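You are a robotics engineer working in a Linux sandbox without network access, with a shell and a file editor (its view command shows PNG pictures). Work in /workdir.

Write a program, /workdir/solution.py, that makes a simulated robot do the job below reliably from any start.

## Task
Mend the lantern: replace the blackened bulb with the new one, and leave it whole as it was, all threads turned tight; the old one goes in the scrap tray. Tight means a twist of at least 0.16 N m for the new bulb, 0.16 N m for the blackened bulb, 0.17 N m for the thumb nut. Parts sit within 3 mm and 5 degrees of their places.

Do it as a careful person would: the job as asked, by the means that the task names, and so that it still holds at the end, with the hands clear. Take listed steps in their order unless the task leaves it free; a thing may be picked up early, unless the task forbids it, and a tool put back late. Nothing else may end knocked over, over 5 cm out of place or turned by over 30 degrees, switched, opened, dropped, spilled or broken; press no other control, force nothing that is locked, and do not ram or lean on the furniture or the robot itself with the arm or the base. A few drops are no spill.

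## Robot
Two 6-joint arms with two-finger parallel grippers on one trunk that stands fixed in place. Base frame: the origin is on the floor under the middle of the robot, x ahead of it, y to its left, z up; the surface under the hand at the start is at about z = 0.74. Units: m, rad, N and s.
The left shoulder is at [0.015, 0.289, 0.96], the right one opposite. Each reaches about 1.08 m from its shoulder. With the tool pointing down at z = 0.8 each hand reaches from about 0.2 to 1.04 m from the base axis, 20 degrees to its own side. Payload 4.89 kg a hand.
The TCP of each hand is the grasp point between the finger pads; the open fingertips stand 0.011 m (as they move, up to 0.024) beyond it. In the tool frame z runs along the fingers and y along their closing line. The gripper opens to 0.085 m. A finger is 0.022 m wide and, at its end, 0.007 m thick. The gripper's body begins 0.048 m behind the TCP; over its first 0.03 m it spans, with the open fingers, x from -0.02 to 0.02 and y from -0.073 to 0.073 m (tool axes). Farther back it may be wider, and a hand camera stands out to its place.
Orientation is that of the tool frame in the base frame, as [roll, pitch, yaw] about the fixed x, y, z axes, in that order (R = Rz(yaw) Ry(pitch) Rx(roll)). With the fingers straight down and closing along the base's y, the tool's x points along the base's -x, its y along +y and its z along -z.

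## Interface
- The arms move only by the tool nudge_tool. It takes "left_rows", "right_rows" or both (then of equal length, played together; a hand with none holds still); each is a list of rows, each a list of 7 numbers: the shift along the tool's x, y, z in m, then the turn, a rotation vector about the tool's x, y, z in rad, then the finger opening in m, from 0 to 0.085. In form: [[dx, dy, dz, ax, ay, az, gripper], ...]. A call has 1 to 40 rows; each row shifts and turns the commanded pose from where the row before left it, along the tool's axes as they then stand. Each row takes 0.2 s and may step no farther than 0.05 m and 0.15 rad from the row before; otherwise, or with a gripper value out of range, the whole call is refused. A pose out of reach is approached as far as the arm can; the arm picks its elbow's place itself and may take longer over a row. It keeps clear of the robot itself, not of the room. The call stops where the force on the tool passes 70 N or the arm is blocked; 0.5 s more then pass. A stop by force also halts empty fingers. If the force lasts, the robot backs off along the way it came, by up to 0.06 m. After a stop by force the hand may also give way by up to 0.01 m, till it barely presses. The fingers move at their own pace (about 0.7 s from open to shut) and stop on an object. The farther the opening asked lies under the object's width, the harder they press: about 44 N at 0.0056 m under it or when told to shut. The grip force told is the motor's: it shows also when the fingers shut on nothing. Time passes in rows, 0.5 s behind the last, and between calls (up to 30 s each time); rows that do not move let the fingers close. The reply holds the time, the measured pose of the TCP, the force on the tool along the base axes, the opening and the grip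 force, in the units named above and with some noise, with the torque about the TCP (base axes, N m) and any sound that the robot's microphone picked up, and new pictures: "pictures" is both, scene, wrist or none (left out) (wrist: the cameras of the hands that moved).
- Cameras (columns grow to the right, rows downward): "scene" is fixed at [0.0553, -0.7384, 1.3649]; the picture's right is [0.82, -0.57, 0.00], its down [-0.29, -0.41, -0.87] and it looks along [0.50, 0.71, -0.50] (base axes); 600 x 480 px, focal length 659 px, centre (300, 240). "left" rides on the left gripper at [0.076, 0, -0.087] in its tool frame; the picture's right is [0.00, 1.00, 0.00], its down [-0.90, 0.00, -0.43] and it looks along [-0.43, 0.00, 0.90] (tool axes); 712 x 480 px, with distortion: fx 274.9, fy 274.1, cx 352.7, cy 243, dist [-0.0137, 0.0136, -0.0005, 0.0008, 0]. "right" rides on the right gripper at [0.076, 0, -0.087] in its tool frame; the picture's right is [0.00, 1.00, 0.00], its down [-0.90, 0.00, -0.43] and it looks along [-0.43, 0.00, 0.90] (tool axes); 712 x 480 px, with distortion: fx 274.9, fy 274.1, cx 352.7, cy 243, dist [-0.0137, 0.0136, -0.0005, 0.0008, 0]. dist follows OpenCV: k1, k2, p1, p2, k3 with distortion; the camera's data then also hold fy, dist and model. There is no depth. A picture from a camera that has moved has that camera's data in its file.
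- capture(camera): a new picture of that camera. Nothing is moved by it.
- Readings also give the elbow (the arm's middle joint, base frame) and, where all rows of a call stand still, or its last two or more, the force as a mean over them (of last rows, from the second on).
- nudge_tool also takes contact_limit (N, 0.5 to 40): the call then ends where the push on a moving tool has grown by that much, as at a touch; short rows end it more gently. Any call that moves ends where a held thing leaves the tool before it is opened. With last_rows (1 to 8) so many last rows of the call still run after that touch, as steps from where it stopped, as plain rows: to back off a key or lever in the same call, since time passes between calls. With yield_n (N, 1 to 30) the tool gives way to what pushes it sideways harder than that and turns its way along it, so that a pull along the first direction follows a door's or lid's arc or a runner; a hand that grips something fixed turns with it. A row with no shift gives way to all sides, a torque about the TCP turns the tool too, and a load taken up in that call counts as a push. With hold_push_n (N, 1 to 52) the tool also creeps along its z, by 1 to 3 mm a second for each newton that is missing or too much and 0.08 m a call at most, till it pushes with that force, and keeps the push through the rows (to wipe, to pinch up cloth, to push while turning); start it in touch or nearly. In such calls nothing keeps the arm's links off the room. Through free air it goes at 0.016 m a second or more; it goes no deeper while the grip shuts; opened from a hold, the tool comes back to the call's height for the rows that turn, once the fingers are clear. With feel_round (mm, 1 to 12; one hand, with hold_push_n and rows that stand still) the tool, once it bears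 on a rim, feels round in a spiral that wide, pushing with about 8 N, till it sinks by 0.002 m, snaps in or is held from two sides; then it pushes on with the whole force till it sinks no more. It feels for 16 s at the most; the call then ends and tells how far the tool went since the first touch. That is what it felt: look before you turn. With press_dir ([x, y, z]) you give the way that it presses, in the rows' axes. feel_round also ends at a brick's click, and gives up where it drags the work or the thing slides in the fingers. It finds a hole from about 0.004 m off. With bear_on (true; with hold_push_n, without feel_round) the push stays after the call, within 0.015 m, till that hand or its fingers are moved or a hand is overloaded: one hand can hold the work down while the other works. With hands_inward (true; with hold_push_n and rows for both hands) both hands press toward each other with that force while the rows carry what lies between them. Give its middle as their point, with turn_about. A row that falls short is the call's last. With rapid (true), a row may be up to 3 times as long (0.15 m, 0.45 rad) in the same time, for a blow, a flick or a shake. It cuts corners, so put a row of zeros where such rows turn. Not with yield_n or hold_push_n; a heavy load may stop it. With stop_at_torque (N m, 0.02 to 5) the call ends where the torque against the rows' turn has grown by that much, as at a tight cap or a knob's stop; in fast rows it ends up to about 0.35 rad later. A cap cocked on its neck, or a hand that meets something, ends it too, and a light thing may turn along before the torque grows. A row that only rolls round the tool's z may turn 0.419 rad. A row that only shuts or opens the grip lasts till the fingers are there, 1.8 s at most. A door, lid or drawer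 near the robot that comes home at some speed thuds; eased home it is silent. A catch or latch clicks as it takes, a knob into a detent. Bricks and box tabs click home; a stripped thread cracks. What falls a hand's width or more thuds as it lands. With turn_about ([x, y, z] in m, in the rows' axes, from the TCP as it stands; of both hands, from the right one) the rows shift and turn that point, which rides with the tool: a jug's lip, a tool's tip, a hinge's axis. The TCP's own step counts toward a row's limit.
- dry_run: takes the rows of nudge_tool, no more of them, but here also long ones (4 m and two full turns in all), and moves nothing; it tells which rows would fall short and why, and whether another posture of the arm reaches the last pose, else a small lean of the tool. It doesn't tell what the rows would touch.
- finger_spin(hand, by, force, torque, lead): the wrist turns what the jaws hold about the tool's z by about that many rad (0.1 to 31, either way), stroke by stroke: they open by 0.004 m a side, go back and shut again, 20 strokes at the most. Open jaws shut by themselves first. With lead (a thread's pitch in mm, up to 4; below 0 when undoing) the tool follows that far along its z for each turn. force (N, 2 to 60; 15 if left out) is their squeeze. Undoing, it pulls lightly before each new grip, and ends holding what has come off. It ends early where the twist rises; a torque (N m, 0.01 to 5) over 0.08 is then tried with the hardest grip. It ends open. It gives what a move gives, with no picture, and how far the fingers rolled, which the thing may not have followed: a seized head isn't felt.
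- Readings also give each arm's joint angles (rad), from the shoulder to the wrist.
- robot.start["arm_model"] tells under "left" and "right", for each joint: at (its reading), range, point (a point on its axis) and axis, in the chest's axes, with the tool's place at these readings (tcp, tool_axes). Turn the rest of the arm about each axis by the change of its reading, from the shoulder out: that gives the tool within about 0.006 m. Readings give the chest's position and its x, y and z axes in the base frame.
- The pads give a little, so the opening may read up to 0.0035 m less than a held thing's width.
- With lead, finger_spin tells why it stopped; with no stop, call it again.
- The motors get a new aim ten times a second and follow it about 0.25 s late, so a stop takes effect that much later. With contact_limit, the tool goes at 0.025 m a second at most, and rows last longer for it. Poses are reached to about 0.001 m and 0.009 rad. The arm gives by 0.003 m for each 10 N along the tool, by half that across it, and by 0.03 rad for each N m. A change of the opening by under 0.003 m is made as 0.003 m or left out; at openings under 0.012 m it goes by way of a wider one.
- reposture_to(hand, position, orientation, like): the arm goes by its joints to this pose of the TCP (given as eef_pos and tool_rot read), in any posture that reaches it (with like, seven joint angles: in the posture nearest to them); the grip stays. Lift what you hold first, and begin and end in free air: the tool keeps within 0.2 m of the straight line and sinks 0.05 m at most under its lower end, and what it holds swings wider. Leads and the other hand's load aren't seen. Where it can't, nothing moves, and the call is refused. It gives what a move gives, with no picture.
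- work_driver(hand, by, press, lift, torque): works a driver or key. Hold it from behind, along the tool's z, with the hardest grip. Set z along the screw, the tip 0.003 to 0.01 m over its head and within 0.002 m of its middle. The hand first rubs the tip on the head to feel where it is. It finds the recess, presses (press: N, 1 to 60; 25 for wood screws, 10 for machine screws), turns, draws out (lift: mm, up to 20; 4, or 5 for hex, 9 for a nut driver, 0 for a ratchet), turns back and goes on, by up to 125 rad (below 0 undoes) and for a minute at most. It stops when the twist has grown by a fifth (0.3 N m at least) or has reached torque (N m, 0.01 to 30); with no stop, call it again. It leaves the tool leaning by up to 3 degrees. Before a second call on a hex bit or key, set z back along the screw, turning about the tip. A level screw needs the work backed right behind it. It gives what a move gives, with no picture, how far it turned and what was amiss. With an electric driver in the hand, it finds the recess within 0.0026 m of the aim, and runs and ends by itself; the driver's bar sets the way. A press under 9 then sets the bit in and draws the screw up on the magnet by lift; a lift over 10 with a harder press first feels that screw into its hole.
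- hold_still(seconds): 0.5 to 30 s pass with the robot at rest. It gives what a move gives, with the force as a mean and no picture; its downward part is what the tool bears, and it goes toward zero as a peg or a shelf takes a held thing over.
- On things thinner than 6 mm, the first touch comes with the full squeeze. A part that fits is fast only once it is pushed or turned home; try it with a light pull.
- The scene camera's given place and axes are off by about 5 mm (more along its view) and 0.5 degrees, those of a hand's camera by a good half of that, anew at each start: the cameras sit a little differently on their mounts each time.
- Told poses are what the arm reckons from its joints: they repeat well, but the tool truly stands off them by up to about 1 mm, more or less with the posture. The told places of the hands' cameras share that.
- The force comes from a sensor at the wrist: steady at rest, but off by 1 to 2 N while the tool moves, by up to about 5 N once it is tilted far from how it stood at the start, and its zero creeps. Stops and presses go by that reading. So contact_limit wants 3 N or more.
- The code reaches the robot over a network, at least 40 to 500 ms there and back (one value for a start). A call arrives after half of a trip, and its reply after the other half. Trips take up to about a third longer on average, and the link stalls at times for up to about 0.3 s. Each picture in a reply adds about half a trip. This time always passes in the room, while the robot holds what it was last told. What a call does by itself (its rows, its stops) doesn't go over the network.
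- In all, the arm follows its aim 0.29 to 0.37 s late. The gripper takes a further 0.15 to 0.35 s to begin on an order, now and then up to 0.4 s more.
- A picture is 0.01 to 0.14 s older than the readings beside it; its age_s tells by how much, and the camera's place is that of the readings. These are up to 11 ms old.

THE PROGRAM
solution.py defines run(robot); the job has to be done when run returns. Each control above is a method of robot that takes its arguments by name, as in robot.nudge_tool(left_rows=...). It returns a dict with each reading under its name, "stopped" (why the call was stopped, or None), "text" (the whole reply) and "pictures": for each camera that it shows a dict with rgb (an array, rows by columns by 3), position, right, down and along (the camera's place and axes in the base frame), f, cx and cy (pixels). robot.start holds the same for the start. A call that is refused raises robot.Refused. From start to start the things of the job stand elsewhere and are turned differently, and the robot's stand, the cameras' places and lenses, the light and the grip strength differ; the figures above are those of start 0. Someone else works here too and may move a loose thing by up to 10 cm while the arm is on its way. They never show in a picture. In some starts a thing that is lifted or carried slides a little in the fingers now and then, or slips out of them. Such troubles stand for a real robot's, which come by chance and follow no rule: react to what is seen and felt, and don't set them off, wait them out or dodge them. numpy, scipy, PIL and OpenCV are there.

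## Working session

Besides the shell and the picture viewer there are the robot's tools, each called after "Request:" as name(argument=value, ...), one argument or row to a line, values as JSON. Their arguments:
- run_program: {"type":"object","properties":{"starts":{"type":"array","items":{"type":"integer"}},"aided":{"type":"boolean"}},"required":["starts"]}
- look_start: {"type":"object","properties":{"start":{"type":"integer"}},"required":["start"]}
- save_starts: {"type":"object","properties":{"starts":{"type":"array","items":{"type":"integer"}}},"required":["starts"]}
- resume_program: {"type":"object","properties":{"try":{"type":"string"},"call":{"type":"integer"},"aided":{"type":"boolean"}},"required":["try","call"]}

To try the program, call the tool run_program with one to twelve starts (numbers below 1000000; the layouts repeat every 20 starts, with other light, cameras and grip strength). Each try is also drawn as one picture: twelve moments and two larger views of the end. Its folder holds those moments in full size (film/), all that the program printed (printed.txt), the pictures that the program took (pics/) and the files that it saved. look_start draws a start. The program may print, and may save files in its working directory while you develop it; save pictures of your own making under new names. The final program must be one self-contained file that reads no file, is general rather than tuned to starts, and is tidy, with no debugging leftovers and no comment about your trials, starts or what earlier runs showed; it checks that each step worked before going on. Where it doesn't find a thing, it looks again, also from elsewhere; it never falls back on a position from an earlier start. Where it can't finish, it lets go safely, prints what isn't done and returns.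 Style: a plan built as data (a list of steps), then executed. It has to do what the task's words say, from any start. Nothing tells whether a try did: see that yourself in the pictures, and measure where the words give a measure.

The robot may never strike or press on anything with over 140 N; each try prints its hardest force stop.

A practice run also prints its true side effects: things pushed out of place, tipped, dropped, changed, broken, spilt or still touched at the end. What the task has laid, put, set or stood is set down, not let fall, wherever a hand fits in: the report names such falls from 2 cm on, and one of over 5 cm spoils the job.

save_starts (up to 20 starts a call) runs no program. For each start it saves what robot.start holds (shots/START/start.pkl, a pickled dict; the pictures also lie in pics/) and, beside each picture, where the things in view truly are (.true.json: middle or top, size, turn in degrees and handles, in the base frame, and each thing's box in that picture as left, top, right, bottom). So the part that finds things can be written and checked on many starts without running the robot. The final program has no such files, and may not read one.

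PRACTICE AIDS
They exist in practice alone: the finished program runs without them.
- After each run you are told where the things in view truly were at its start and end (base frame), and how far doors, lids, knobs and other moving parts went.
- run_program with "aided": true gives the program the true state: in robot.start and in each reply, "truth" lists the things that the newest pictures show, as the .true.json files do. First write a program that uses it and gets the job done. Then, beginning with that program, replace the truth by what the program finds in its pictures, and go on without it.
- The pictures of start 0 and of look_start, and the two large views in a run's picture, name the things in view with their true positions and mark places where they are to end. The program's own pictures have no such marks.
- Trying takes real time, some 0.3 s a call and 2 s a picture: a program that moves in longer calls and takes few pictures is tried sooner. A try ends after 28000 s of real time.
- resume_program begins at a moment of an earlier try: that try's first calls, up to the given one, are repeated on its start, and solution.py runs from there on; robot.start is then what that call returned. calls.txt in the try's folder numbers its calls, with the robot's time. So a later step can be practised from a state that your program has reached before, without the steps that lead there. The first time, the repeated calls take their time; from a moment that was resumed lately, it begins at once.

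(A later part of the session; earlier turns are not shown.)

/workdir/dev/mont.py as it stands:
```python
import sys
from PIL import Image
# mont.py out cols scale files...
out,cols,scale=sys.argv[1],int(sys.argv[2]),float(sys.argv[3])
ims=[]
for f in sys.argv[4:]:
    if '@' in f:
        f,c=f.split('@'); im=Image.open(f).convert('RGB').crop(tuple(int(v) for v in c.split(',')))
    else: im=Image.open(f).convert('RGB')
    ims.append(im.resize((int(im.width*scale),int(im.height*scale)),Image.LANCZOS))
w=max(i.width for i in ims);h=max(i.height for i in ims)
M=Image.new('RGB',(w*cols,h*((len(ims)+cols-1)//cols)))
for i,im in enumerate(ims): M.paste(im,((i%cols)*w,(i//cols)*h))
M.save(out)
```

```bash
cd /workdir && cat src/c_move.py src/d_job.py; cat dev/build.sh dev/rec.py dev/load.py
```

```text
# ---------------------------------------------------------------- moving

ROW_SHIFT, ROW_TURN, ROW_ROLL = 0.04, 0.14, 0.418
SHUT, WIDE_OPEN = 0.0, 0.085
FINGERS_DOWN = np.diag([-1.0, 1.0, -1.0])


class Dropped(Trouble):
    """What the hand held is gone."""


def attitude(yaw, lean=(0.0, 0.0, 0.0)):
    """The tool's axes with the fingers down, turned by yaw and then leant by a rotation vector."""
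    return Rotation.from_rotvec(lean).as_matrix() @ Rotation.from_euler("z", yaw).as_matrix() @ FINGERS_DOWN


class Hand:
    """One arm with its gripper and camera. At yaw 0 the camera is on the robot's side of the fingers."""

    def __init__(self, robot, side):
        self.robot, self.side = robot, side
        self.reading = robot.start
        self.opening = WIDE_OPEN
        self.camera = Camera(robot.start["pictures"][side], self.position, self.axes)

    def read(self, name):
        return np.array(self.reading[f"{self.side}_{name}"], float)

    @property
    def position(self):
        return self.read("eef_pos")

    @property
    def axes(self):
        return Rotation.from_euler("xyz", self.read("tool_rot")).as_matrix()

    @property
    def lean(self):
        tip = np.cross(-UP, self.axes[:, 2])
        size = np.linalg.norm(tip)
        return tip * math.atan2(size, -self.axes[2, 2]) / max(size, 1e-9)

    @property
    def yaw(self):
        upright = Rotation.from_rotvec(-self.lean).as_matrix() @ self.axes
        return math.atan2(-upright[1, 0], -upright[0, 0])

    @property
    def width(self):
        return float(self.read("grip_width"))

    @property
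    def twist(self):
        """The torque that resists a clockwise turn."""
        return float(self.read("moment")[2])

    def play(self, rows, pictures="none", **options):
        """Run rows; True where a touch or a torque that was asked for ended them."""
        for first in range(0, len(rows), 40):
            part = [[float(value) for value in row] for row in rows[first:first + 40]]
            self.reading = self.robot.nudge_tool(**{f"{self.side}_rows": part}, pictures=pictures, **options)
            self.opening = part[-1][6]
            why = self.reading["stopped"]
            if not why:
                continue
            if "left the tool" in why or "shut on nothing" in why:
                raise Dropped(why)
            if "as much as was asked" in why or "amount asked" in why:
                return True
            raise Trouble(why)
        return False

    def rows_to(self, position, yaw, lean=(0.0, 0.0, 0.0), step=ROW_SHIFT):
        """Rows along the straight line from the present pose."""
        shift, yaw_0, lean_0, axes = position - self.position, self.yaw, self.lean, self.axes
        turn = math.hypot(yaw - yaw_0, np.linalg.norm(lean - lean_0))
        count = max(1, math.ceil(np.linalg.norm(shift) / step), math.ceil(turn / ROW_TURN))
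        rows = []
        for share in np.arange(1, count + 1) / count:
            ahead = attitude(yaw_0 + share * (yaw - yaw_0), lean_0 + share * (lean - lean_0))
            rows.append([*(shift @ axes / count), *Rotation.from_matrix(axes.T @ ahead).as_rotvec(), self.opening])
            axes = ahead
        return rows

    def move(self, position, yaw=None, lean=(0.0, 0.0, 0.0), opening=None, touch=None):
        """Go to a pose; with touch (N), slowly, and True where something was met on the way."""
        self.opening = self.opening if opening is None else opening
        rows = self.rows_to(position, self.yaw if yaw is None else yaw, np.array(lean))
        met = self.play(rows, contact_limit=touch) if touch else self.play(rows)
        if not met and np.linalg.norm(self.position - position) > 0.012:
            raise Trouble("the hand did not get to where it was sent")
        return met

    def settle(self, position, yaw, lean=(0.0, 0.0, 0.0)):
        """Go to a pose in free air and take out what is left of the error."""
        for _ in range(3):
            self.move(position, yaw, lean)
            if np.linalg.norm(self.position - position) < 0.0003:
                break

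    def travel(self, position, yaw, over, opening=None):
        """Go up to the height over, across, and down to a pose."""
        if self.position[2] < over - 0.005:
            self.move(at(self.position, over), lean=self.lean)
        if position[2] < over - 0.005:
            self.move(at(position, over), yaw, opening=opening)
        self.move(position, yaw, opening=opening)

    def grip(self, opening):
        self.play([[0, 0, 0, 0, 0, 0, opening]])

    def rest(self):
        self.grip(self.opening)

    def look(self):
        self.play([push_row(0, self.opening)], pictures="wrist")
        return View(self.reading["pictures"][self.side], self.camera, self.position, self.axes)


def roll_rows(angle, pitch, opening, fast=True):
    """Rows that turn about the tool's axis, clockwise from above, and follow a thread's pitch."""
    count = math.ceil(abs(angle) / (ROW_ROLL if fast else ROW_TURN))
    return [[0, 0, pitch * angle / count / (2 * math.pi), 0, 0, angle / count, opening]] * count


def push_row(distance, opening):
    return [0, 0, distance, 0, 0, 0, opening]


# ---------------------------------------------------------------- threads

@dataclass
class Thread:
    """A part on its thread, and how the hand works it."""
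    name: str
    axis: np.ndarray    # the hand's place when it grips the seated part
    yaw: float          # the middle of the arc that the hand has room for
    arc: float
    pitch: float
    run: float          # how far the part rises before it comes free
    width: float
    opening: float
    turned_out: float = 0.0


SEATING_TWIST, TIGHT_TWIST, ENOUGH_TWIST = 0.13, 0.28, 0.21
PULL = 0.0022


def grip_and_turn(hand, thread, rise, angle, after=(), **options):
    """From open jaws: line up with the thread, shut, and turn."""
    start = thread.yaw + math.copysign(thread.arc / 2, angle)
    rows = hand.rows_to(thread.axis + rise * UP, start) + [push_row(0, SHUT)]
    rows += roll_rows(angle, thread.pitch, SHUT, fast=thread.pitch < 0.002) + list(after)
    stopped = hand.play(rows, **options)
    if abs(hand.width - thread.width) > 0.004:
        raise Trouble(f"the jaws did not close on the {thread.name}")
    return stopped


def let_go_and_return(hand, thread, direction, before=()):
    """Open the jaws and roll back to the start of the arc."""
    back = hand.yaw - (thread.yaw + direction * thread.arc / 2)
    hand.play([*before, push_row(0, thread.opening), *roll_rows(back, 0, thread.opening)])


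def unscrew(hand, thread):
    """Turn a part off its thread, stroke by stroke; ends holding it."""
    turned = 0.0
    while turned * thread.pitch / (2 * math.pi) < 2 * thread.run:
        rise = float(np.clip(turned * thread.pitch / (2 * math.pi) - 0.001, 0, thread.run - 0.002))
        grip_and_turn(hand, thread, rise, -thread.arc, after=[push_row(-PULL, SHUT)])
        turned += thread.arc
        held_at = thread.axis[2] + rise + thread.arc * thread.pitch / (2 * math.pi)
        if hand.position[2] - held_at > PULL / 2 and not hand.move(hand.position + 0.004 * UP, touch=5):
            thread.turned_out += turned
            return
        let_go_and_return(hand, thread, -1, before=[push_row(PULL, SHUT)])
    raise Trouble(f"the {thread.name} does not come off")


def mean_twist(hand):
    readings = [hand.twist]
    for _ in range(2):
        hand.rest()
        readings.append(hand.twist)
    return float(np.mean(readings))


def start_thread(hand, thread):
    """With the held part resting on its thread at the start of the arc, turn it till it holds a pull."""
    for _ in range(math.ceil(3 * math.pi / thread.arc)):
        height = hand.position[2]
        hand.play([push_row(0.001, SHUT), *roll_rows(thread.arc, thread.pitch, SHUT, fast=False)], stop_at_torque=0.2)
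        pressed = hand.position[2]
        hand.play([push_row(-0.001 - PULL, SHUT)])
        caught = hand.position[2] - pressed < PULL / 2
        note("start_thread", height, pressed, hand.position[2], caught)  #dev
        hand.play([push_row(PULL, SHUT)])
        let_go_and_return(hand, thread, 1)
        if caught:
            return pressed - thread.axis[2]
        hand.play(hand.rows_to(at(thread.axis, pressed), thread.yaw + thread.arc / 2) + [push_row(0, SHUT)])
    raise Trouble(f"the {thread.name} does not catch its thread")


def screw_home(hand, thread, rise):
    """Turn a started part down till it is tight; ends with open jaws and returns how far it turned."""
    turned, end = 0.0, thread.yaw - thread.arc / 2
    while turned * thread.pitch / (2 * math.pi) < 2 * thread.run:
        zero = hand.twist
        height = max(0.0, rise - turned * thread.pitch / (2 * math.pi))
        seated = grip_and_turn(hand, thread, height, thread.arc, stop_at_torque=SEATING_TWIST)
        twist = mean_twist(hand) - zero if seated or hand.twist - zero > SEATING_TWIST else 0.0
        while (seated or twist > 0.08) and twist < TIGHT_TWIST and hand.yaw > end + 0.02:
            angle = min(hand.yaw - end, float(np.clip((TIGHT_TWIST - twist) / 0.8, 0.03, 0.12)))
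            hand.play(roll_rows(angle, thread.pitch, SHUT))
            twist = mean_twist(hand) - zero
            note("tighten", round(twist, 3))  #dev
        turned += thread.yaw + thread.arc / 2 - hand.yaw
        if twist >= TIGHT_TWIST:
            hand.grip(thread.opening)
            note("tight", twist, zero, mean_twist(hand), turned, thread.turned_out)  #dev
            return turned
        let_go_and_return(hand, thread, 1)
    raise Trouble(f"the {thread.name} does not get tight")


# ---------------------------------------------------------------- the job

CAMERA_OUT = 0.076
NUT_GRIP = 0.0125    # of the TCP over a nut's top
KNOB_GRIP = 0.013    # over the knob's top
GLOBE_GRIP = 0.0075  # over the middle of a globe
CLEAR = KNOB_TOP + 0.05


class Job:
    """What is known about the work, and the steps that do it."""

    def __init__(self, robot):
        self.hands = {side: Hand(robot, side) for side in ("left", "right")}
        self.hand = None
        self.centre = None
        self.turn = 0.0
        self.nuts, self.socket = [], None
        self.parked = {}

    def use_hand_for(self, place):
        side, other = ("left", "right") if place[1] > 0.015 else ("right", "left")
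        if self.hand is not self.hands[side]:
            self.hands[other].move(np.array([0.42, 0.5 if other == "left" else -0.5, 1.1]), 0.0)
            self.hand = self.hands[side]

    def look_down_on(self, place, z, yaw=0.0, opening=None):
        """A picture with the camera straight over a place."""
        self.hand.travel(at(place, z) + CAMERA_OUT * heading(yaw), yaw, min(z, CLEAR), opening)
        return self.hand.look()

    def survey(self):
        self.hand.travel(at(self.centre, 1.08) - [0.1, 0, 0], 0.0, CLEAR, WIDE_OPEN)
        return self.hand.look()

    def find_lantern(self):
        between = sum(hand.position for hand in self.hands.values()) / 2
        self.use_hand_for(between)
        for ahead, aside in ((0.5, 0.0), (0.5, 0.15), (0.5, -0.15), (0.62, 0.0), (0.38, 0.0)):
            self.hand.move(np.array([ahead, between[1] + aside, 1.08]), 0.0)
            self.hand.camera.bench_colour = None
            nuts = find_lantern(self.hand.look(), self.hand.position + [0.1, 0, 0], 0.3)
            if nuts:
                self.centre = at((nuts[0] + nuts[1]) / 2, BENCH)
                self.use_hand_for(self.centre)
                return
        raise Trouble("the lantern is nowhere to be seen")

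    def measure_lantern(self):
        hand = self.hand
        view = self.look_down_on(self.centre, 0.96)
        nuts = find_lantern(view, self.centre, 0.1)
        if not nuts:
            raise Trouble("the lantern is not where it seemed to be")
        points = {0: nuts[0], 1: nuts[1], "knob": at((nuts[0] + nuts[1]) / 2, KNOB_TOP)}
        self.turn = math.atan2(nuts[1][0] - nuts[0][0], nuts[0][1] - nuts[1][1])
        sightings = []

        def sight(view, *names):
            for name in names:
                point = (find_knob if name == "knob" else find_nut)(view, points[name])
                note("sight", name, point)  #dev
                if point is not None:
                    sightings.append((view, name, view.project(point)))

        sight(view, 0, 1, "knob")
        hand.move(at(points["knob"], CLEAR), 0.0)
        sight(hand.look(), 0, 1)
        for index, yaw in ((0, self.turn - math.pi / 2), (1, self.turn + math.pi / 2)):
            sight(self.look_down_on(points["knob"] - 0.02 * heading(yaw), 0.95, yaw), 0, 1, "knob")
            for z, swing in ((0.85, -0.55), (0.82, 0.55)):
                hand.travel(at(points[index], z), yaw + swing, CLEAR if z > 0.83 else z, opening=0.045)
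                sight(hand.look(), index)
        points, misfit = calibrate(hand.camera, sightings, points)
        note("calibrated", len(sightings), misfit, points, hand.camera.error)  #dev
        if len(sightings) < 10 or misfit > 1.0:
            raise Trouble("the pictures of the lantern do not agree")
        self.centre = at((points[0] + points[1] + points["knob"]) / 3, BENCH)
        self.turn = math.atan2(points[1][0] - points[0][0], points[0][1] - points[1][1])
        for side in (1, -1):
            stud = self.centre + side * EAR_REACH * heading(self.turn + math.pi / 2)
            self.nuts.append(Thread("thumb nut", at(stud, NUT_TOP + NUT_GRIP), self.turn - side * math.pi / 2,
                                    arc=1.25, pitch=0.001, run=0.006, width=0.024, opening=0.033))
        self.socket = Thread("bulb", at(self.centre, GLOBE_IN_SOCKET + GLOBE_GRIP), self.turn,
                             arc=2.4, pitch=0.0036, run=0.009, width=0.044, opening=0.058)

    def choose_places(self):
        bench = BenchMap(self.survey(), self.centre)
        away = bench.distance(self.centre)
        behind = np.maximum(bench.points[..., 0] - self.centre[0], 0)
        best = None
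        for yaw in np.radians([0, 30, -30, 60, -60, 90]):
            ear = EAR_REACH * heading(self.turn + yaw + math.pi / 2)
            room = np.minimum(bench.room - 0.042, np.minimum(bench.room_at(ear), bench.room_at(-ear)) - 0.014)
            score = np.minimum(room, 0.025) - 0.1 * away - 0.3 * behind - 0.004 * abs(yaw) - (room < 0.008)
            if best is None or score.max() > best[0]:
                best = score.max(), bench.points.reshape(-1, 3)[score.argmax()], self.turn + yaw, ear
        self.parked["cage"] = best[1], best[2]
        bench.reserve(best[1], 0.055)
        bench.reserve(best[1] + best[3], 0.015)
        bench.reserve(best[1] - best[3], 0.015)
        for index, nut in enumerate(self.nuts):
            score = np.minimum(bench.room, 0.045) - 0.08 * bench.distance(nut.axis) - 0.3 * behind - (bench.room < 0.028) - (away < 0.135)
            self.parked[index] = bench.points.reshape(-1, 3)[score.argmax()]
            bench.reserve(self.parked[index], 0.015)
        note("places", self.parked)  #dev

    def held_nut(self, depth):
        guess = self.hand.position - depth * UP
        top = find_nut(self.hand.look(), guess, 0.008)
        note("held nut", None if top is None else (top - self.hand.position) @ self.hand.axes * 1000)  #dev
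        return top

    def take_nut_off(self, index):
        hand, nut = self.hand, self.nuts[index]
        hand.travel(nut.axis + 0.02 * UP, nut.yaw - nut.arc / 2, CLEAR, nut.opening)
        if hand.move(nut.axis, touch=6):
            raise Trouble("the fingers met something beside the nut")
        for swing in (0.6, -0.6):  #dev
            hand.settle(nut.axis, nut.yaw + swing); p0, f0 = hand.position, hand.read("force"); hand.grip(SHUT); hand.rest()  #dev
            note("probe", (p0 - nut.axis) * 1000, (hand.position - p0) @ hand.axes * 1000, (hand.read("force") - f0) @ hand.axes)  #dev
            hand.grip(nut.opening)  #dev
        unscrew(hand, nut)
        hand.move(at(hand.position, nut.axis[2] + 0.025), touch=8)
        self.held_nut(NUT_GRIP - 0.001)
        place = self.parked[index]
        hand.travel(at(place, BENCH + 0.04), 0.0, CLEAR)
        self.held_nut(NUT_GRIP - 0.001)
        hand.move(at(place, BENCH + 0.015), touch=4)
        hand.grip(0.04)
        hand.move(at(place, BENCH + 0.09))
        note("parked nut", find_nut(hand.look(), at(place, BENCH + NUT_HEIGHT)))  #dev

    def held_cage(self):
        hand = self.hand
        view = hand.look()
        z = hand.position[2] - KNOB_GRIP - CAGE_HEIGHT + EAR_THICKNESS / 2
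        holes = find_ear_holes(view, hand.position, z, 0.03)
        if holes is None:
            raise Trouble("the cage's ears do not show")
        a, b = sorted(holes, key=lambda hole: -hole @ hand.axes[:, 1])
        offset, turn = (a + b) / 2 - hand.position, wrap(math.atan2(b[0] - a[0], a[1] - b[1]) - hand.yaw)
        note("held cage", offset @ hand.axes * 1000, math.degrees(turn), apart(a, b))  #dev
        return offset, turn

    def take_cage_off(self):
        hand = self.hand
        hand.travel(at(self.centre, KNOB_TOP + 0.04), self.turn, CLEAR, 0.045)
        hand.move(at(self.centre, KNOB_TOP + KNOB_GRIP), touch=6)
        hand.settle(at(self.centre, KNOB_TOP + KNOB_GRIP), self.turn)
        hand.grip(SHUT)
        if hand.move(at(self.centre, KNOB_TOP + KNOB_GRIP + 0.03), touch=15):
            raise Trouble("the cage sticks")
        over = KNOB_TOP + KNOB_GRIP + 0.09
        hand.move(at(self.centre, over))
        self.held_cage()
        place, yaw = self.parked["cage"]
        down = BENCH + CAGE_HEIGHT + KNOB_GRIP
        hand.travel(at(place, down + 0.015), yaw, over)
        self.held_cage()
        hand.move(at(place, down - 0.01), touch=5)
        hand.grip(0.045)
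        hand.move(at(place, CLEAR))

    def take_bulb_out(self):
        hand, socket = self.hand, self.socket
        tray = find_tray(self.survey(), self.centre, 0.3)
        hand.travel(socket.axis + 0.04 * UP, socket.yaw - socket.arc / 2, CLEAR, socket.opening)
        if hand.move(socket.axis, touch=6):
            raise Trouble("the fingers met something beside the bulb")
        unscrew(hand, socket)
        hand.move(at(hand.position, 0.87), touch=8)
        hand.look()
        tray = find_tray(self.look_down_on(tray, CLEAR), tray, 0.12)
        note("tray", tray)  #dev
        hand.move(at(tray, CLEAR))
        hand.move(at(tray, 0.825))
        hand.look()
        hand.move(at(tray, 0.78), touch=4)
        hand.grip(0.06)
        hand.move(at(tray, CLEAR))
        hand.look()

    def held_bulb(self):
        hand = self.hand
        globe = fit_globe(hand.look(), "white", hand.position - GLOBE_GRIP * UP)
        note("held bulb", None if globe is None else (globe - hand.position) @ hand.axes * 1000)  #dev
        return globe

    def put_bulb_in(self):
        hand, socket = self.hand, self.socket
        globe = find_new_bulb(self.survey(), self.centre, 0.3)
        note("new bulb", globe)  #dev
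        globe = find_new_bulb(self.look_down_on(globe, CLEAR), globe, 0.12)
        note("new bulb", globe)  #dev
        hand.travel(globe + 0.055 * UP, 0.0, CLEAR, 0.065)
        globe = find_new_bulb(hand.look(), globe, 0.12)
        note("new bulb", globe)  #dev
        hand.move(globe + GLOBE_GRIP * UP, touch=6)
        hand.settle(globe + GLOBE_GRIP * UP, 0.0)
        hand.grip(SHUT)
        self.held_bulb()
        hand.move(globe + 0.04 * UP)
        self.held_bulb()
        start = socket.yaw + socket.arc / 2
        hand.travel(socket.axis + 0.035 * UP, start, CLEAR)
        hand.settle(socket.axis + 0.035 * UP, start)
        self.held_bulb()
        hand.move(socket.axis, touch=4)
        note("bulb touch", (hand.position - socket.axis) * 1000)  #dev
        screw_home(hand, socket, start_thread(hand, socket))
        hand.move(at(self.centre, CLEAR))
        hand.look()

    def put_cage_on(self):
        hand = self.hand
        place, yaw = self.parked["cage"]
        view = self.look_down_on(place, 0.96, yaw, 0.045)
        holes = find_ear_holes(view, place, BENCH + EAR_THICKNESS / 2, 0.12)
        a, b = holes
        place, yaw = (a + b) / 2, yaw + wrap(math.atan2(b[0] - a[0], a[1] - b[1]) - yaw, math.pi)
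        note("cage", place, yaw, apart(a, b), find_knob(view, at(place, BENCH + CAGE_HEIGHT)))  #dev
        down = BENCH + CAGE_HEIGHT + KNOB_GRIP
        hand.travel(at(place, down + 0.025), yaw, CLEAR)
        hand.move(at(place, down), touch=6)
        hand.settle(at(place, down), yaw)
        hand.grip(SHUT)
        self.held_cage()
        seat = KNOB_TOP + KNOB_GRIP
        hand.travel(at(self.centre, seat + 0.09), self.turn, seat + 0.09)
        for z in (seat + 0.03, seat + 0.027):
            offset, turn = self.held_cage()
            hand.settle(at(self.centre - offset, z), self.turn - turn)
        hand.move(at(hand.position, seat - 0.004), touch=6)
        note("cage touch", (hand.position[2] - seat) * 1000)  #dev
        hand.look()  #dev
        if hand.position[2] > seat + 0.002:
            raise Trouble("the cage does not go down")
        hand.grip(0.045)
        hand.move(at(self.centre, CLEAR))
        hand.look()

    def put_nut_on(self, index):
        hand, nut = self.hand, self.nuts[index]
        place = at(self.parked[index], BENCH + NUT_HEIGHT)
        top = find_nut(self.look_down_on(place, CLEAR, 0.0, 0.04), place, 0.12)
        hand.travel(top + 0.04 * UP, 0.0, CLEAR)
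        top = find_nut(hand.look(), top)
        note("nut", top)  #dev
        hand.move(top + NUT_GRIP * UP, touch=6)
        hand.settle(top + NUT_GRIP * UP, 0.0)
        hand.grip(SHUT)
        depth = hand.position[2] - top[2]
        self.held_nut(depth)
        start = nut.yaw + nut.arc / 2
        hand.travel(nut.axis + 0.022 * UP, start, CLEAR)
        offset = self.held_nut(depth) - hand.position
        hand.settle(at(nut.axis - offset, nut.axis[2] + 0.02), start)
        hand.move(at(hand.position, nut.axis[2]), touch=4)
        note("nut touch", (hand.position - nut.axis) * 1000, depth)  #dev
        if hand.position[2] > nut.axis[2] + 0.01:
            raise Trouble("the nut does not go over the stud")
        screw_home(hand, nut, start_thread(hand, nut))
        hand.move(nut.axis + 0.03 * UP)
        note("nut on", (find_nut(hand.look(), at(nut.axis, NUT_TOP)) - nut.axis) * 1000)  #dev

    def withdraw(self):
        self.survey()


PLAN = [
    ("find the lantern", Job.find_lantern),
    ("measure the lantern", Job.measure_lantern),
    ("choose where to put the parts", Job.choose_places),
    ("take the left nut off", Job.take_nut_off, 0),
    ("take the right nut off", Job.take_nut_off, 1),
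    ("take the cage off", Job.take_cage_off),
    ("put the old bulb in the tray", Job.take_bulb_out),
    ("screw the new bulb in", Job.put_bulb_in),
    ("put the cage on", Job.put_cage_on),
    ("screw the left nut on", Job.put_nut_on, 0),
    ("screw the right nut on", Job.put_nut_on, 1),
    ("withdraw", Job.withdraw),
]


def run(robot):
    job = Job(robot)
    for name, step, *arguments in PLAN:
        note("STEP", name)  #dev
        try:
            step(job, *arguments)
        except Trouble as trouble:
            print(f"Could not {name}: {trouble}")
            job.hand.look()  #dev
            job.hand.robot.capture(camera="scene")  #dev
            return
#!/bin/bash
cd /workdir
if [ "$1" = dev ]; then cat src/[a-z]_*.py dev/rec.py $2 > solution.py
else cat src/[a-z]_*.py | grep -v '#dev$' > solution.py; fi
python -c "import ast;ast.parse(open('solution.py').read())" && wc -l solution.py

import pickle as _pickle, traceback as _tb
_LOG = open('log.txt', 'w'); _SHOTS = []; _N = [0]
np.set_printoptions(precision=4, suppress=True, linewidth=250)
def note(*a):
    print('#', *[round(x, 4) if isinstance(x, float) else x for x in a], file=_LOG, flush=True)
_SHORT = {'caged glass': 'C', 'new bulb': 'N', 'blackened bulb': 'O', 'thumb nut': 'n', 'scrap tray': 'T', 'bulb holder': 'H'}
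class _Rec:
    def __init__(s, robot):
        s._r = robot; s.start = robot.start; s.Refused = robot.Refused; s._last = {}; s._side = 'left'
    def __getattr__(s, name):
        f = getattr(s._r, name)
        def call(**k):
            r = f(**k)
            if name in ('dry_run', 'capture'):
                _N[0] += 1; return r
            _N[0] += 1
            s._side = side = 'left' if 'left_rows' in k else 'right' if 'right_rows' in k else s._side
            t = []; seen = {}
            for x in r.get('truth') or []:
                if x['name'] in _SHORT and 'centre' in x:
                    key = _SHORT[x['name']]; v = (*[round(c * 1000) for c in x['centre']], round(x['yaw']), x['tilt'])
                    seen.setdefault(key, set()).add(v)
                    if v not in s._last.get(key, ()): t.append(key + str(v).replace(' ', ''))
            s._last.update(seen)
            opt = ' '.join(f'{a[:7]}={b}' for a, b in k.items() if not a.endswith('_rows') and a != 'pictures')
            snd = [l for l in r['text'].split('\n') if 'sound' in l or 'heard' in l]
            g = lambda n: r.get(side + '_' + n)
            p = g('eef_pos') or [0, 0, 0]
            j = lambda v: ','.join(str(x) for x in v or [])
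            print(_N[0], f"t{r['time']:.0f}", name[:3], opt, j([round(x * 1000, 1) for x in p]), 'y%.2f' % wrap((g('tool_rot') or [0, 0, 0])[2] - math.pi), 'F' + j(g('force')), 'M' + j(g('moment')), 'w%s' % g('grip_width'), 'g%s' % g('grasp_force'),
                  ('STOP ' + r['stopped'].split('hand): ')[-1][:40]) if r.get('stopped') else '', *snd, *t, file=_LOG, flush=True)
            if r.get('pictures'):
                _SHOTS.append((_N[0], {a: b for a, b in r.items() if a != 'pictures'}, {c: {a: b for a, b in v.items() if a != 'rgb'} for c, v in r['pictures'].items()}))
            return r
        return call
_run = run
def run(robot):
    try: _run(_Rec(robot))
    except Exception:
        print(_tb.format_exc()[-200:]); note(_tb.format_exc())
    _pickle.dump(_SHOTS, open('log.pkl', 'wb'))
import sys,pickle,time,glob,json,re
from PIL import Image
exec(''.join(open(f).read() for f in sorted(glob.glob('/workdir/src/[a-z]_*.py'))))
note=lambda *a:None
np.set_printoptions(precision=2,suppress=True,linewidth=200)
def load(run):
    """list of (call, reading, side, picture)"""
    S=pickle.load(open(f'/workdir/runs/{run}/log.pkl','rb'))
    files=[f for f in sorted(glob.glob(f'/workdir/runs/{run}/pics/*.png'),key=lambda f:int(re.findall(r'/(\d+)_\w+\.png',f)[0])) if 'scene' not in f and '/000_' not in f]
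    out=[]
    for (n,r,pics),f in zip(S,files):
        side,p=list(pics.items())[0]
        p=dict(p,rgb=np.array(Image.open(f).convert('RGB')),file=f); out.append((n,r,side,p))
    return out
def hand_of(r,side):
    h=Hand.__new__(Hand); h.side=side; h.reading=r; return h
def true(r,n): return [np.array(t['centre']) for t in r['truth'] if t['name']==n and 'centre' in t]
def views(run,error=None):
    D=load(run); cams={}; out={}
    for n,r,side,p in D:
        h=hand_of(r,side)
        if side not in cams: cams[side]=Camera(p,h.position,h.axes)
        v=View(p,cams[side],h.position,h.axes); v.r=r; v.hand=h; out[n]=v
    return out
def recal(V,n=9):
    """repeat the calibration offline"""
    vs=list(V.values()); cam=vs[1].camera
    L=true(vs[1].r,'caged glass')[0]*[1,1,0]
    pts={0:L+[0,.062,NUT_TOP],1:L+[0,-.062,NUT_TOP],'k':L+[0,0,KNOB_TOP]}; S=[]; miss=[]
    for i,(v,names) in enumerate(zip(vs[1:n],((0,1,'k'),(0,1),(0,1,'k'),(0,),(0,),(0,1,'k'),(1,),(1,)))):
        for nm in names:
            q=(find_knob if nm=='k' else find_nut)(v,pts[nm])
            if q is None: miss.append((i,nm))
            else: S.append((v,nm,v.project(q)))
    pts,e=calibrate(cam,S,pts); return L,pts,e,miss,S
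def patch(v,c,half=0.024,step=0.0002,what=None):
    g=grid(c,half,step)
    if what is None: im=np.dstack([v.sample(v.rgb[...,k],g) for k in range(3)])*170
    else: im=np.dstack([v.sample(what,g)]*3)*255
    return np.clip(im,0,255).astype(np.uint8)
def save(rows,f='dev/v.png'): cv2.imwrite(f,np.vstack([np.hstack(r) for r in rows])[...,::-1])
```

```bash
cd /workdir/runs && grep '^#' 010_start21/log.txt | cut -c1-200; echo; grep -n 'STEP' 010_start21/log.txt
```

```text
# STEP find the lantern
# STEP measure the lantern
# sight 0 [0.71   0.2067 0.789 ]
# sight 1 [0.7097 0.0799 0.789 ]
# sight knob [0.7095 0.1428 0.878 ]
# sight 0 [0.7116 0.2065 0.789 ]
# sight 1 [0.7111 0.0794 0.789 ]
# sight 0 [0.7161 0.206  0.789 ]
# sight 1 [0.7158 0.0792 0.789 ]
# sight knob [0.7155 0.1428 0.878 ]
# sight 0 [0.7159 0.2021 0.789 ]
# sight 0 [0.7146 0.2042 0.789 ]
# sight 0 [0.7106 0.201  0.789 ]
# sight 1 [0.7104 0.0743 0.789 ]
# sight knob [0.7104 0.1373 0.878 ]
# sight 1 [0.7104 0.0783 0.789 ]
# sight 1 None
# calibrated 14 0.1949 {0: array([0.713 , 0.2025, 0.789 ]), 1: array([0.713, 0.078, 0.789]), 'knob': array([0.7129, 0.1402, 0.878 ])} [-0.0038 -0.002   0.004  -0.0036  0.0025  0.0033]
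# STEP choose where to put the parts
# places {'cage': (array([0.5809, 0.0962, 0.74  ]), np.float64(-0.00031751395889270884)), 0: array([0.7129, 0.2762, 0.74  ]), 1: array([ 0.5689, -0.0278,  0.74  ])}
# STEP take the left nut off
# probe [ 0.4337 -1.4247  0.3   ] [ 0.11    0.1953 -0.0988] [-0.3144  1.3571 -0.0967]
# probe [ 0.1337 -0.1247  0.    ] [ 0.0265 -0.1388  0.1002] [-0.3701 -1.081  -1.5983]
# held nut [-0.9203  0.1611 11.2962]
# held nut [-1.0941  0.1773 11.4994]
# parked nut [0.7133 0.2769 0.754 ]
# STEP take the right nut off
# probe [ 0.373  -0.0247 -0.1   ] [ 0.4418  0.0645 -0.6005] [-0.6611 -0.4489 -0.6012]
# probe [ 0.273  -0.3247 -1.1   ] [ 0.2832  0.412  -0.0008] [-0.491   2.6425 -0.2933]
# held nut [-0.53    0.168  11.4041]
# held nut [-0.6869  0.1232 11.4998]
# parked nut [ 0.5688 -0.028   0.754 ]
# STEP take the cage off
# held cage [ -0.6933   0.654  118.5031] 0.0358 0.1242
# held cage [ -0.8961   0.4403 118.497 ] 0.2503 0.1247
# STEP put the old bulb in the tray
# tray [ 0.6779 -0.0288  0.77  ]
# STEP screw the new bulb in
# new bulb [0.6076 0.2754 0.7955]
# new bulb [0.6077 0.2757 0.7955]
# new bulb [0.608  0.2754 0.7955]
# held bulb [-8.0097  0.5351 13.1958]
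# held bulb [-8.3145  0.4942 13.3698]
# held bulb [-5.3402  0.575  10.8731]
# bulb touch [-0.0467 -0.4247  9.6   ]
# start_thread 0.8386 0.8373 0.8373 True
# tighten 0.027
# tighten 0.037
# tighten 0.0
# tighten 0.027
# tighten 0.017
# tighten 0.26
# tighten 0.27
# tighten 0.273
# tighten 0.29
# tight 0.29 -0.02 0.0067 13.2097 16.8
# STEP put the cage on
# cage [0.5808 0.0968 0.7425] 0.0115 0.1246 [0.5809 0.0968 0.848 ]
# held cage [ -0.6157  -0.3804 118.4994] -0.2382 0.1247
# held cage [ -0.2519  -0.4702 118.5041] -0.1277 0.124
# held cage [ -0.3696  -0.4629 118.5049] -0.1314 0.1243
# cage touch 0.7
# STEP screw the left nut on
# nut [0.713  0.2767 0.754 ]
# held nut [-0.3373  0.0917 12.8038]
# held nut [-0.4067  0.1263 13.0014]
# nut touch [-0.2663  0.1753  5.7   ] 0.0128
# start_thread 0.8072 0.807 0.807 True
# tighten 0.037
# tighten 0.02
# tighten 0.04
# tighten 0.027
# tighten 0.02
# tighten 0.007
# tighten -0.027
# tighten 0.007
# tighten -0.003
# tighten 0.01
# tighten 0.013
# tighten -0.017
# tighten 0.007
# tighten 0.033
# tighten 0.02
# tighten 0.007
# tighten 0.003
# tighten 0.017
# tighten 0.0
# tighten 0.007
# tighten 0.013
# tighten 0.257
# tighten 0.25
# tighten 0.247
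# tighten 0.177
# tighten 0.107
# tighten 0.257
# tighten 0.25
# tighten 0.263
# tighten 0.297
# tight 0.2967 0.0 0.0 40.2888 38.75
# nut on [  0.0104   0.2195 -12.5   ]
# STEP screw the right nut on
# nut [ 0.5689 -0.0281  0.754 ]
# held nut [-0.0961  0.1805 12.3998]
# held nut [-0.3031  0.1271 12.6994]
# nut touch [ 0.073  -0.2247  5.6   ] 0.0124
# start_thread 0.8071 0.8069 0.8069 True
# tighten 0.047
# tighten 0.033
# tighten 0.05
# tighten 0.01
# tighten 0.023
# tighten 0.02
# tighten 0.033
# tighten 0.033
# tighten 0.01
# tighten 0.02
# tighten 0.007
# tighten -0.033
# tighten 0.007
# tighten 0.007
# tighten -0.01
# tighten -0.007
# tighten 0.0
# tighten -0.013
# tighten 0.0
# tighten 0.003
# tighten -0.01
# tighten -0.013
# tighten -0.007
# tighten -0.003
# tighten 0.0
# tighten -0.013
# tighten 0.013
# tighten -0.01
# tighten -0.01
# tighten -0.003
# tighten -0.007
# tighten 0.023
# tighten 0.03
# tighten 0.023
# tighten 0.023
# tighten 0.023
# tighten 0.017
# tighten -0.013
# tighten 0.003
# tighten -0.013
# tighten 0.007
# tighten -0.007
# tighten 0.017
# tighten -0.01
# tighten -0.013
# tighten 0.02
# tighten 0.007
# tighten 0.04
# tighten 0.047
# tighten 0.053
# tighten 0.253
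# tighten 0.207
# tighten 0.29
# tight 0.29 -0.01 0.0 37.0606 38.75
# nut on [ -0.0751  -0.1859 -12.5   ]
# STEP withdraw

1:# STEP find the lantern
5:# STEP measure the lantern
41:# STEP choose where to put the parts
46:# STEP take the left nut off
137:# STEP take the right nut off
232:# STEP take the cage off
252:# STEP put the old bulb in the tray
285:# STEP screw the new bulb in
380:# STEP put the cage on
411:# STEP screw the left nut on
646:# STEP screw the right nut on
968:# STEP withdraw
```

```bash
cd /workdir/runs && ls 010_start24 010_start24/pics; cat 010_start24/log.txt | cut -c1-250; tail -8 010_start22/log.txt | cut -c1-220; tail -18 010_start23/log.txt | cut -c1-220
```

```text
010_start24:
calls.txt
film
film.png
log.pkl
log.txt
pics
printed.txt
solution.py

010_start24/pics:
000_left.json
000_left.png
000_right.json
000_right.png
000_scene.json
000_scene.png
003_right.json
003_right.png
008_left.json
008_left.png
009_left.json
009_left.png
010_scene.json
010_scene.png
# STEP find the lantern
1 t3 nud  419.9,499.9,1100.5 y-0.00 F-0.1,0.0,-0.3 M0.01,-0.02,-0.02 w0.0852 g0.0  C(613,40,824,-90,0) N(441,47,781,-103,0) n(613,102,782,-90,0) n(613,-22,782,-90,0) O(613,40,807,-90,0) T(578,-130,757,-90,0) H(434,18,750,-103,0)
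2 t4 nud  499.2,13.0,1079.8 y0.00 F0.5,0.0,-0.4 M0.03,0.06,0.02 w0.0852 g0.2 
3 t6 nud  499.7,12.4,1080.0 y0.00 F0.7,0.1,-0.4 M0.0,0.11,0.0 w0.0852 g0.0 
4 t9 nud  419.5,-499.1,1099.3 y-0.00 F-0.1,0.6,-0.6 M-0.08,-0.01,0.0 w0.0852 g0.0 
# STEP measure the lantern
5 t13 nud  687.6,38.4,957.3 y0.00 F0.2,0.5,-0.2 M-0.07,0.03,-0.03 w0.0852 g0.0 
6 t14 nud  687.8,39.0,957.6 y0.00 F0.1,0.3,-0.1 M-0.04,0.01,-0.02 w0.0852 g0.1 
7 t16 nud  687.8,39.0,957.6 y0.00 F0.0,0.3,-0.1 M-0.04,0.0,-0.03 w0.0852 g0.1 
513 t1003 nud  663.0,-23.1,928.4 y2.19 F-1.2,-0.1,-1.1 M0.02,-0.18,0.0 w0.0239 g38.7  n(664,-22,909,-20,0)
514 t1004 nud  662.7,-23.1,823.2 y2.19 F-0.8,0.0,-0.6 M0.01,-0.12,0.0 w0.0239 g38.7  n(663,-22,804,-20,1)
515 t1005 nud  662.6,-23.0,823.1 y2.19 F-0.8,-0.1,-0.4 M0.03,-0.11,0.0 w0.0239 g38.4  n(663,-22,803,-20,1)
# held nut [-1.1358 -0.3793 12.6972]
516 t1007 nud  662.9,-24.0,821.7 y2.19 F-0.9,-0.1,-0.9 M0.01,-0.12,0.0 w0.0239 g38.8  n(663,-23,802,-20,1)
517 t1008 nud contact=4 663.0,-23.4,818.1 y2.19 F-1.0,0.2,-1.2 M-0.02,-0.15,0.0 w0.0239 g38.7 STOP the force on the tool changed by as much n(663,-23,798,-20,1)
# nut touch [ 0.2866 -0.4947 16.6   ] 0.0128
518 t1009 nud  663.0,-23.3,818.3 y2.19 F-0.9,0.0,-1.2 M0.02,-0.13,-0.01 w0.0239 g39.2 
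# held nut [ 0.4829 -0.0981 11.7994]
563 t996 nud  472.1,-174.9,928.1 y0.00 F0.1,-0.2,0.0 M-0.02,0.0,0.03 w0.0235 g40.8  n(472,-175,909,-145,1)
564 t1000 nud  613.9,-122.1,927.8 y2.20 F-0.1,0.0,0.2 M0.0,-0.05,0.02 w0.0235 g41.1  n(614,-122,909,-19,1)
565 t1001 nud  612.3,-122.2,822.9 y2.19 F0.3,0.2,0.0 M-0.07,0.01,0.02 w0.0235 g40.9  n(612,-123,804,-19,1)
566 t1002 nud  612.3,-122.2,823.2 y2.19 F0.2,0.4,0.1 M-0.1,-0.02,0.01 w0.0235 g40.6 
# held nut None
# Traceback (most recent call last):
  File "solution.py", line 933, in run
    try: _run(_Rec(robot))
         ~~~~^^^^^^^^^^^^^
  File "solution.py", line 889, in run
    step(job, *arguments)
    ~~~~^^^^^^^^^^^^^^^^^
  File "solution.py", line 854, in put_nut_on
    offset = self.held_nut(depth) - hand.position
             ~~~~~~~~~~~~~~~~~~~~~^~~~~~~~~~~~~~~
TypeError: unsupported operand type(s) for -: 'NoneType' and 'float'
```

```bash
cd /workdir/runs && ls 010_start22/pics | tail -6; ls 010_start23/pics | tail -4; python ../dev/mont.py ../dev/v.png 2 1.0 010_start24/pics/003_right.png 010_start24/pics/008_left.png $(ls 010_start22/pics/*_left.png 010_start22/pics/*_right.png | sort | tail -2 | head -1) $(ls 010_start23/pics/*_left.png 010_start23/pics/*_right.png | sort | tail -1); sed -n 590,645p 010_start21/log.txt | cut -c1-170
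```

```text
572_left.json
572_left.png
576_left.json
576_left.png
577_scene.json
577_scene.png
619_right.json
619_right.png
623_right.json
623_right.png
501 t995 nud  712.8,202.0,800.6 y-2.20 F4.2,-0.1,0.7 M0.19,0.12,0.04 w0.0248 g42.3 
502 t997 nud  712.3,201.6,800.9 y-0.94 F-1.2,0.0,0.0 M0.0,-0.16,0.0 w0.0337 g0.1 
503 t999 nud stop_at=0.13 713.7,202.9,800.5 y-2.19 F1.5,-0.2,0.1 M0.04,-0.07,0.17 w0.0248 g42.7 
504 t1000 nud  713.7,202.9,800.4 y-2.20 F3.4,-1.4,-0.1 M0.17,-0.08,0.05 w0.0248 g42.5 
505 t1002 nud  713.7,202.9,800.4 y-2.20 F1.0,-0.8,0.2 M0.12,0.11,0.0 w0.0248 g42.8 
506 t1004 nud  712.7,203.3,801.6 y-0.94 F-0.9,-0.1,0.7 M0.03,-0.12,0.0 w0.0337 g0.1 
507 t1006 nud stop_at=0.13 713.0,202.0,800.4 y-1.88 F-1.1,0.1,0.6 M0.0,-0.13,-0.01 w0.0241 g42.0 STOP the torque grew by the amount asked; the n(713,202,782,-68,0)
508 t1007 nud  713.0,202.0,800.4 y-1.88 F-2.7,0.0,0.7 M-0.09,-0.35,0.15 w0.0241 g42.4 
509 t1008 nud  713.0,202.0,800.4 y-1.87 F-2.5,-0.1,1.5 M-0.07,-0.08,0.16 w0.0241 g42.9 
510 t1010 nud  713.0,202.2,800.3 y-1.99 F-1.0,0.1,1.0 M0.0,-0.17,0.39 w0.0248 g42.6 
511 t1011 nud  713.0,202.1,800.3 y-2.00 F-0.7,0.2,1.1 M-0.02,-0.36,0.17 w0.0248 g42.4 
512 t1012 nud  713.0,202.1,800.3 y-2.00 F-0.5,0.4,1.0 M0.08,0.01,0.21 w0.0248 g43.5 
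# tighten 0.257
513 t1013 nud  713.0,202.2,800.3 y-2.02 F-0.6,0.3,0.4 M-0.03,-0.11,0.39 w0.0248 g42.4 
514 t1014 nud  713.0,202.2,800.3 y-2.03 F-2.1,0.8,2.1 M-0.06,-0.05,0.21 w0.0248 g42.5 
515 t1015 nud  713.0,202.2,800.3 y-2.03 F-2.3,1.0,1.8 M-0.09,-0.08,0.15 w0.0248 g43.1 
# tighten 0.25
516 t1016 nud  713.0,202.2,800.2 y-2.06 F-1.0,0.0,0.7 M0.0,-0.12,0.35 w0.0248 g42.8  n(713,202,782,-69,0)
517 t1018 nud  713.0,202.2,800.2 y-2.07 F-2.5,0.3,2.2 M0.0,-0.05,0.23 w0.0248 g42.1 
518 t1019 nud  713.0,202.2,800.2 y-2.07 F1.0,-0.2,0.5 M0.08,-0.1,0.16 w0.0248 g42.3 
# tighten 0.247
519 t1020 nud  713.0,202.3,800.2 y-2.10 F-1.6,0.1,0.4 M0.0,-0.28,0.28 w0.0248 g42.5 
520 t1021 nud  713.0,202.2,800.2 y-2.11 F-0.3,-0.4,0.1 M0.12,-0.29,0.12 w0.0248 g42.7 
521 t1022 nud  713.0,202.2,800.2 y-2.11 F-0.2,0.0,0.5 M0.1,-0.04,0.13 w0.0248 g42.1 
# tighten 0.177
522 t1023 nud  713.0,202.3,800.1 y-2.19 F0.3,-0.5,0.2 M0.1,0.04,0.2 w0.0248 g42.4 
523 t1024 nud  713.0,202.2,800.1 y-2.19 F-0.1,-0.6,0.1 M0.16,0.11,0.09 w0.0248 g42.9 
524 t1025 nud  713.0,202.2,800.1 y-2.20 F1.2,-0.6,0.2 M0.17,0.11,0.03 w0.0248 g42.6 
# tighten 0.107
525 t1028 nud  713.0,202.2,800.2 y-0.94 F-1.4,0.4,0.3 M-0.06,-0.2,0.0 w0.0337 g0.1 
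526 t1029 nud stop_at=0.13 712.9,202.0,802.1 y-0.97 F-0.4,0.9,0.4 M-0.01,-0.14,-0.37 w0.0241 g43.3 STOP the torque grew by the amount asked; the n(713,202,782,-58,0)
527 t1031 nud  712.9,202.0,802.1 y-0.96 F0.4,1.0,0.1 M-0.09,-0.07,-0.03 w0.0241 g42.5  n(713,202,782,-57,0)
528 t1032 nud  712.9,202.0,802.1 y-0.96 F-0.6,0.4,0.5 M0.2,-0.29,-0.11 w0.0241 g43.0 
529 t1033 nud  712.9,202.0,802.1 y-1.06 F-1.6,-1.0,0.1 M0.13,-0.17,0.4 w0.0241 g42.8  n(713,202,782,-58,0)
530 t1034 nud  712.9,202.0,802.1 y-1.07 F-2.0,-0.4,0.9 M0.11,0.02,0.18 w0.0241 g42.8  n(713,202,782,-59,0)
531 t1035 nud  712.9,202.0,802.1 y-1.07 F0.8,-0.1,-0.3 M-0.02,-0.1,0.19 w0.0241 g42.2 
# tighten 0.257
532 t1036 nud  712.9,202.0,802.1 y-1.09 F-1.1,0.1,0.4 M-0.01,0.05,0.42 w0.0241 g42.8 
533 t1037 nud  712.9,202.0,802.1 y-1.10 F-1.6,0.0,0.0 M0.03,-0.21,0.18 w0.0241 g42.5  n(713,202,782,-60,0)
534 t1038 nud  712.9,202.0,802.0 y-1.10 F-2.6,0.5,1.2 M0.01,-0.07,0.15 w0.0241 g42.8 
# tighten 0.25
535 t1040 nud  712.9,202.1,802.0 y-1.13 F-0.5,-0.1,-0.1 M0.04,-0.21,0.44 w0.0241 g42.4  n(713,202,782,-61,0)
536 t1041 nud  712.9,202.1,802.0 y-1.14 F-2.8,0.3,1.7 M0.04,-0.24,0.2 w0.0241 g42.6 
537 t1042 nud  712.9,202.1,802.0 y-1.14 F-3.1,0.3,1.5 M0.04,-0.17,0.15 w0.0241 g42.7  n(713,202,782,-62,0)
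# tighten 0.263
538 t1043 nud  712.9,202.1,801.9 y-1.16 F-0.2,0.1,0.0 M-0.04,-0.06,0.49 w0.0241 g42.8 
539 t1044 nud  712.9,202.1,801.9 y-1.17 F0.3,0.0,-0.1 M-0.04,0.05,0.27 w0.0244 g42.3  n(713,202,782,-63,0)
540 t1045 nud  712.9,202.1,801.9 y-1.17 F-2.7,0.1,1.7 M0.0,-0.16,0.13 w0.0244 g43.0 
# tighten 0.297
541 t1047 nud  712.9,202.1,802.3 y-1.17 F-0.8,0.7,0.5 M-0.1,-0.11,-0.01 w0.0329 g0.1 
542 t1048 nud  712.9,202.1,802.3 y-1.17 F-0.6,0.9,0.4 M-0.11,-0.08,0.0 w0.0329 g0.1 
543 t1049 nud  712.9,202.1,802.3 y-1.17 F-0.7,0.6,0.4 M-0.07,-0.1,0.01 w0.0329 g0.0 
# tight 0.2967 0.0 0.0 40.2888 38.75
544 t1050 nud  712.8,202.5,831.6 y-1.17 F-1.6,0.6,0.2 M-0.06,-0.22,0.0 w0.0329 g0.1 
545 t1052 nud  712.7,202.2,831.5 y-1.17 F-1.8,0.6,0.2 M-0.07,-0.25,0.01 w0.0329 g0.0 
# nut on [  0.0104   0.2195 -12.5   ]
```

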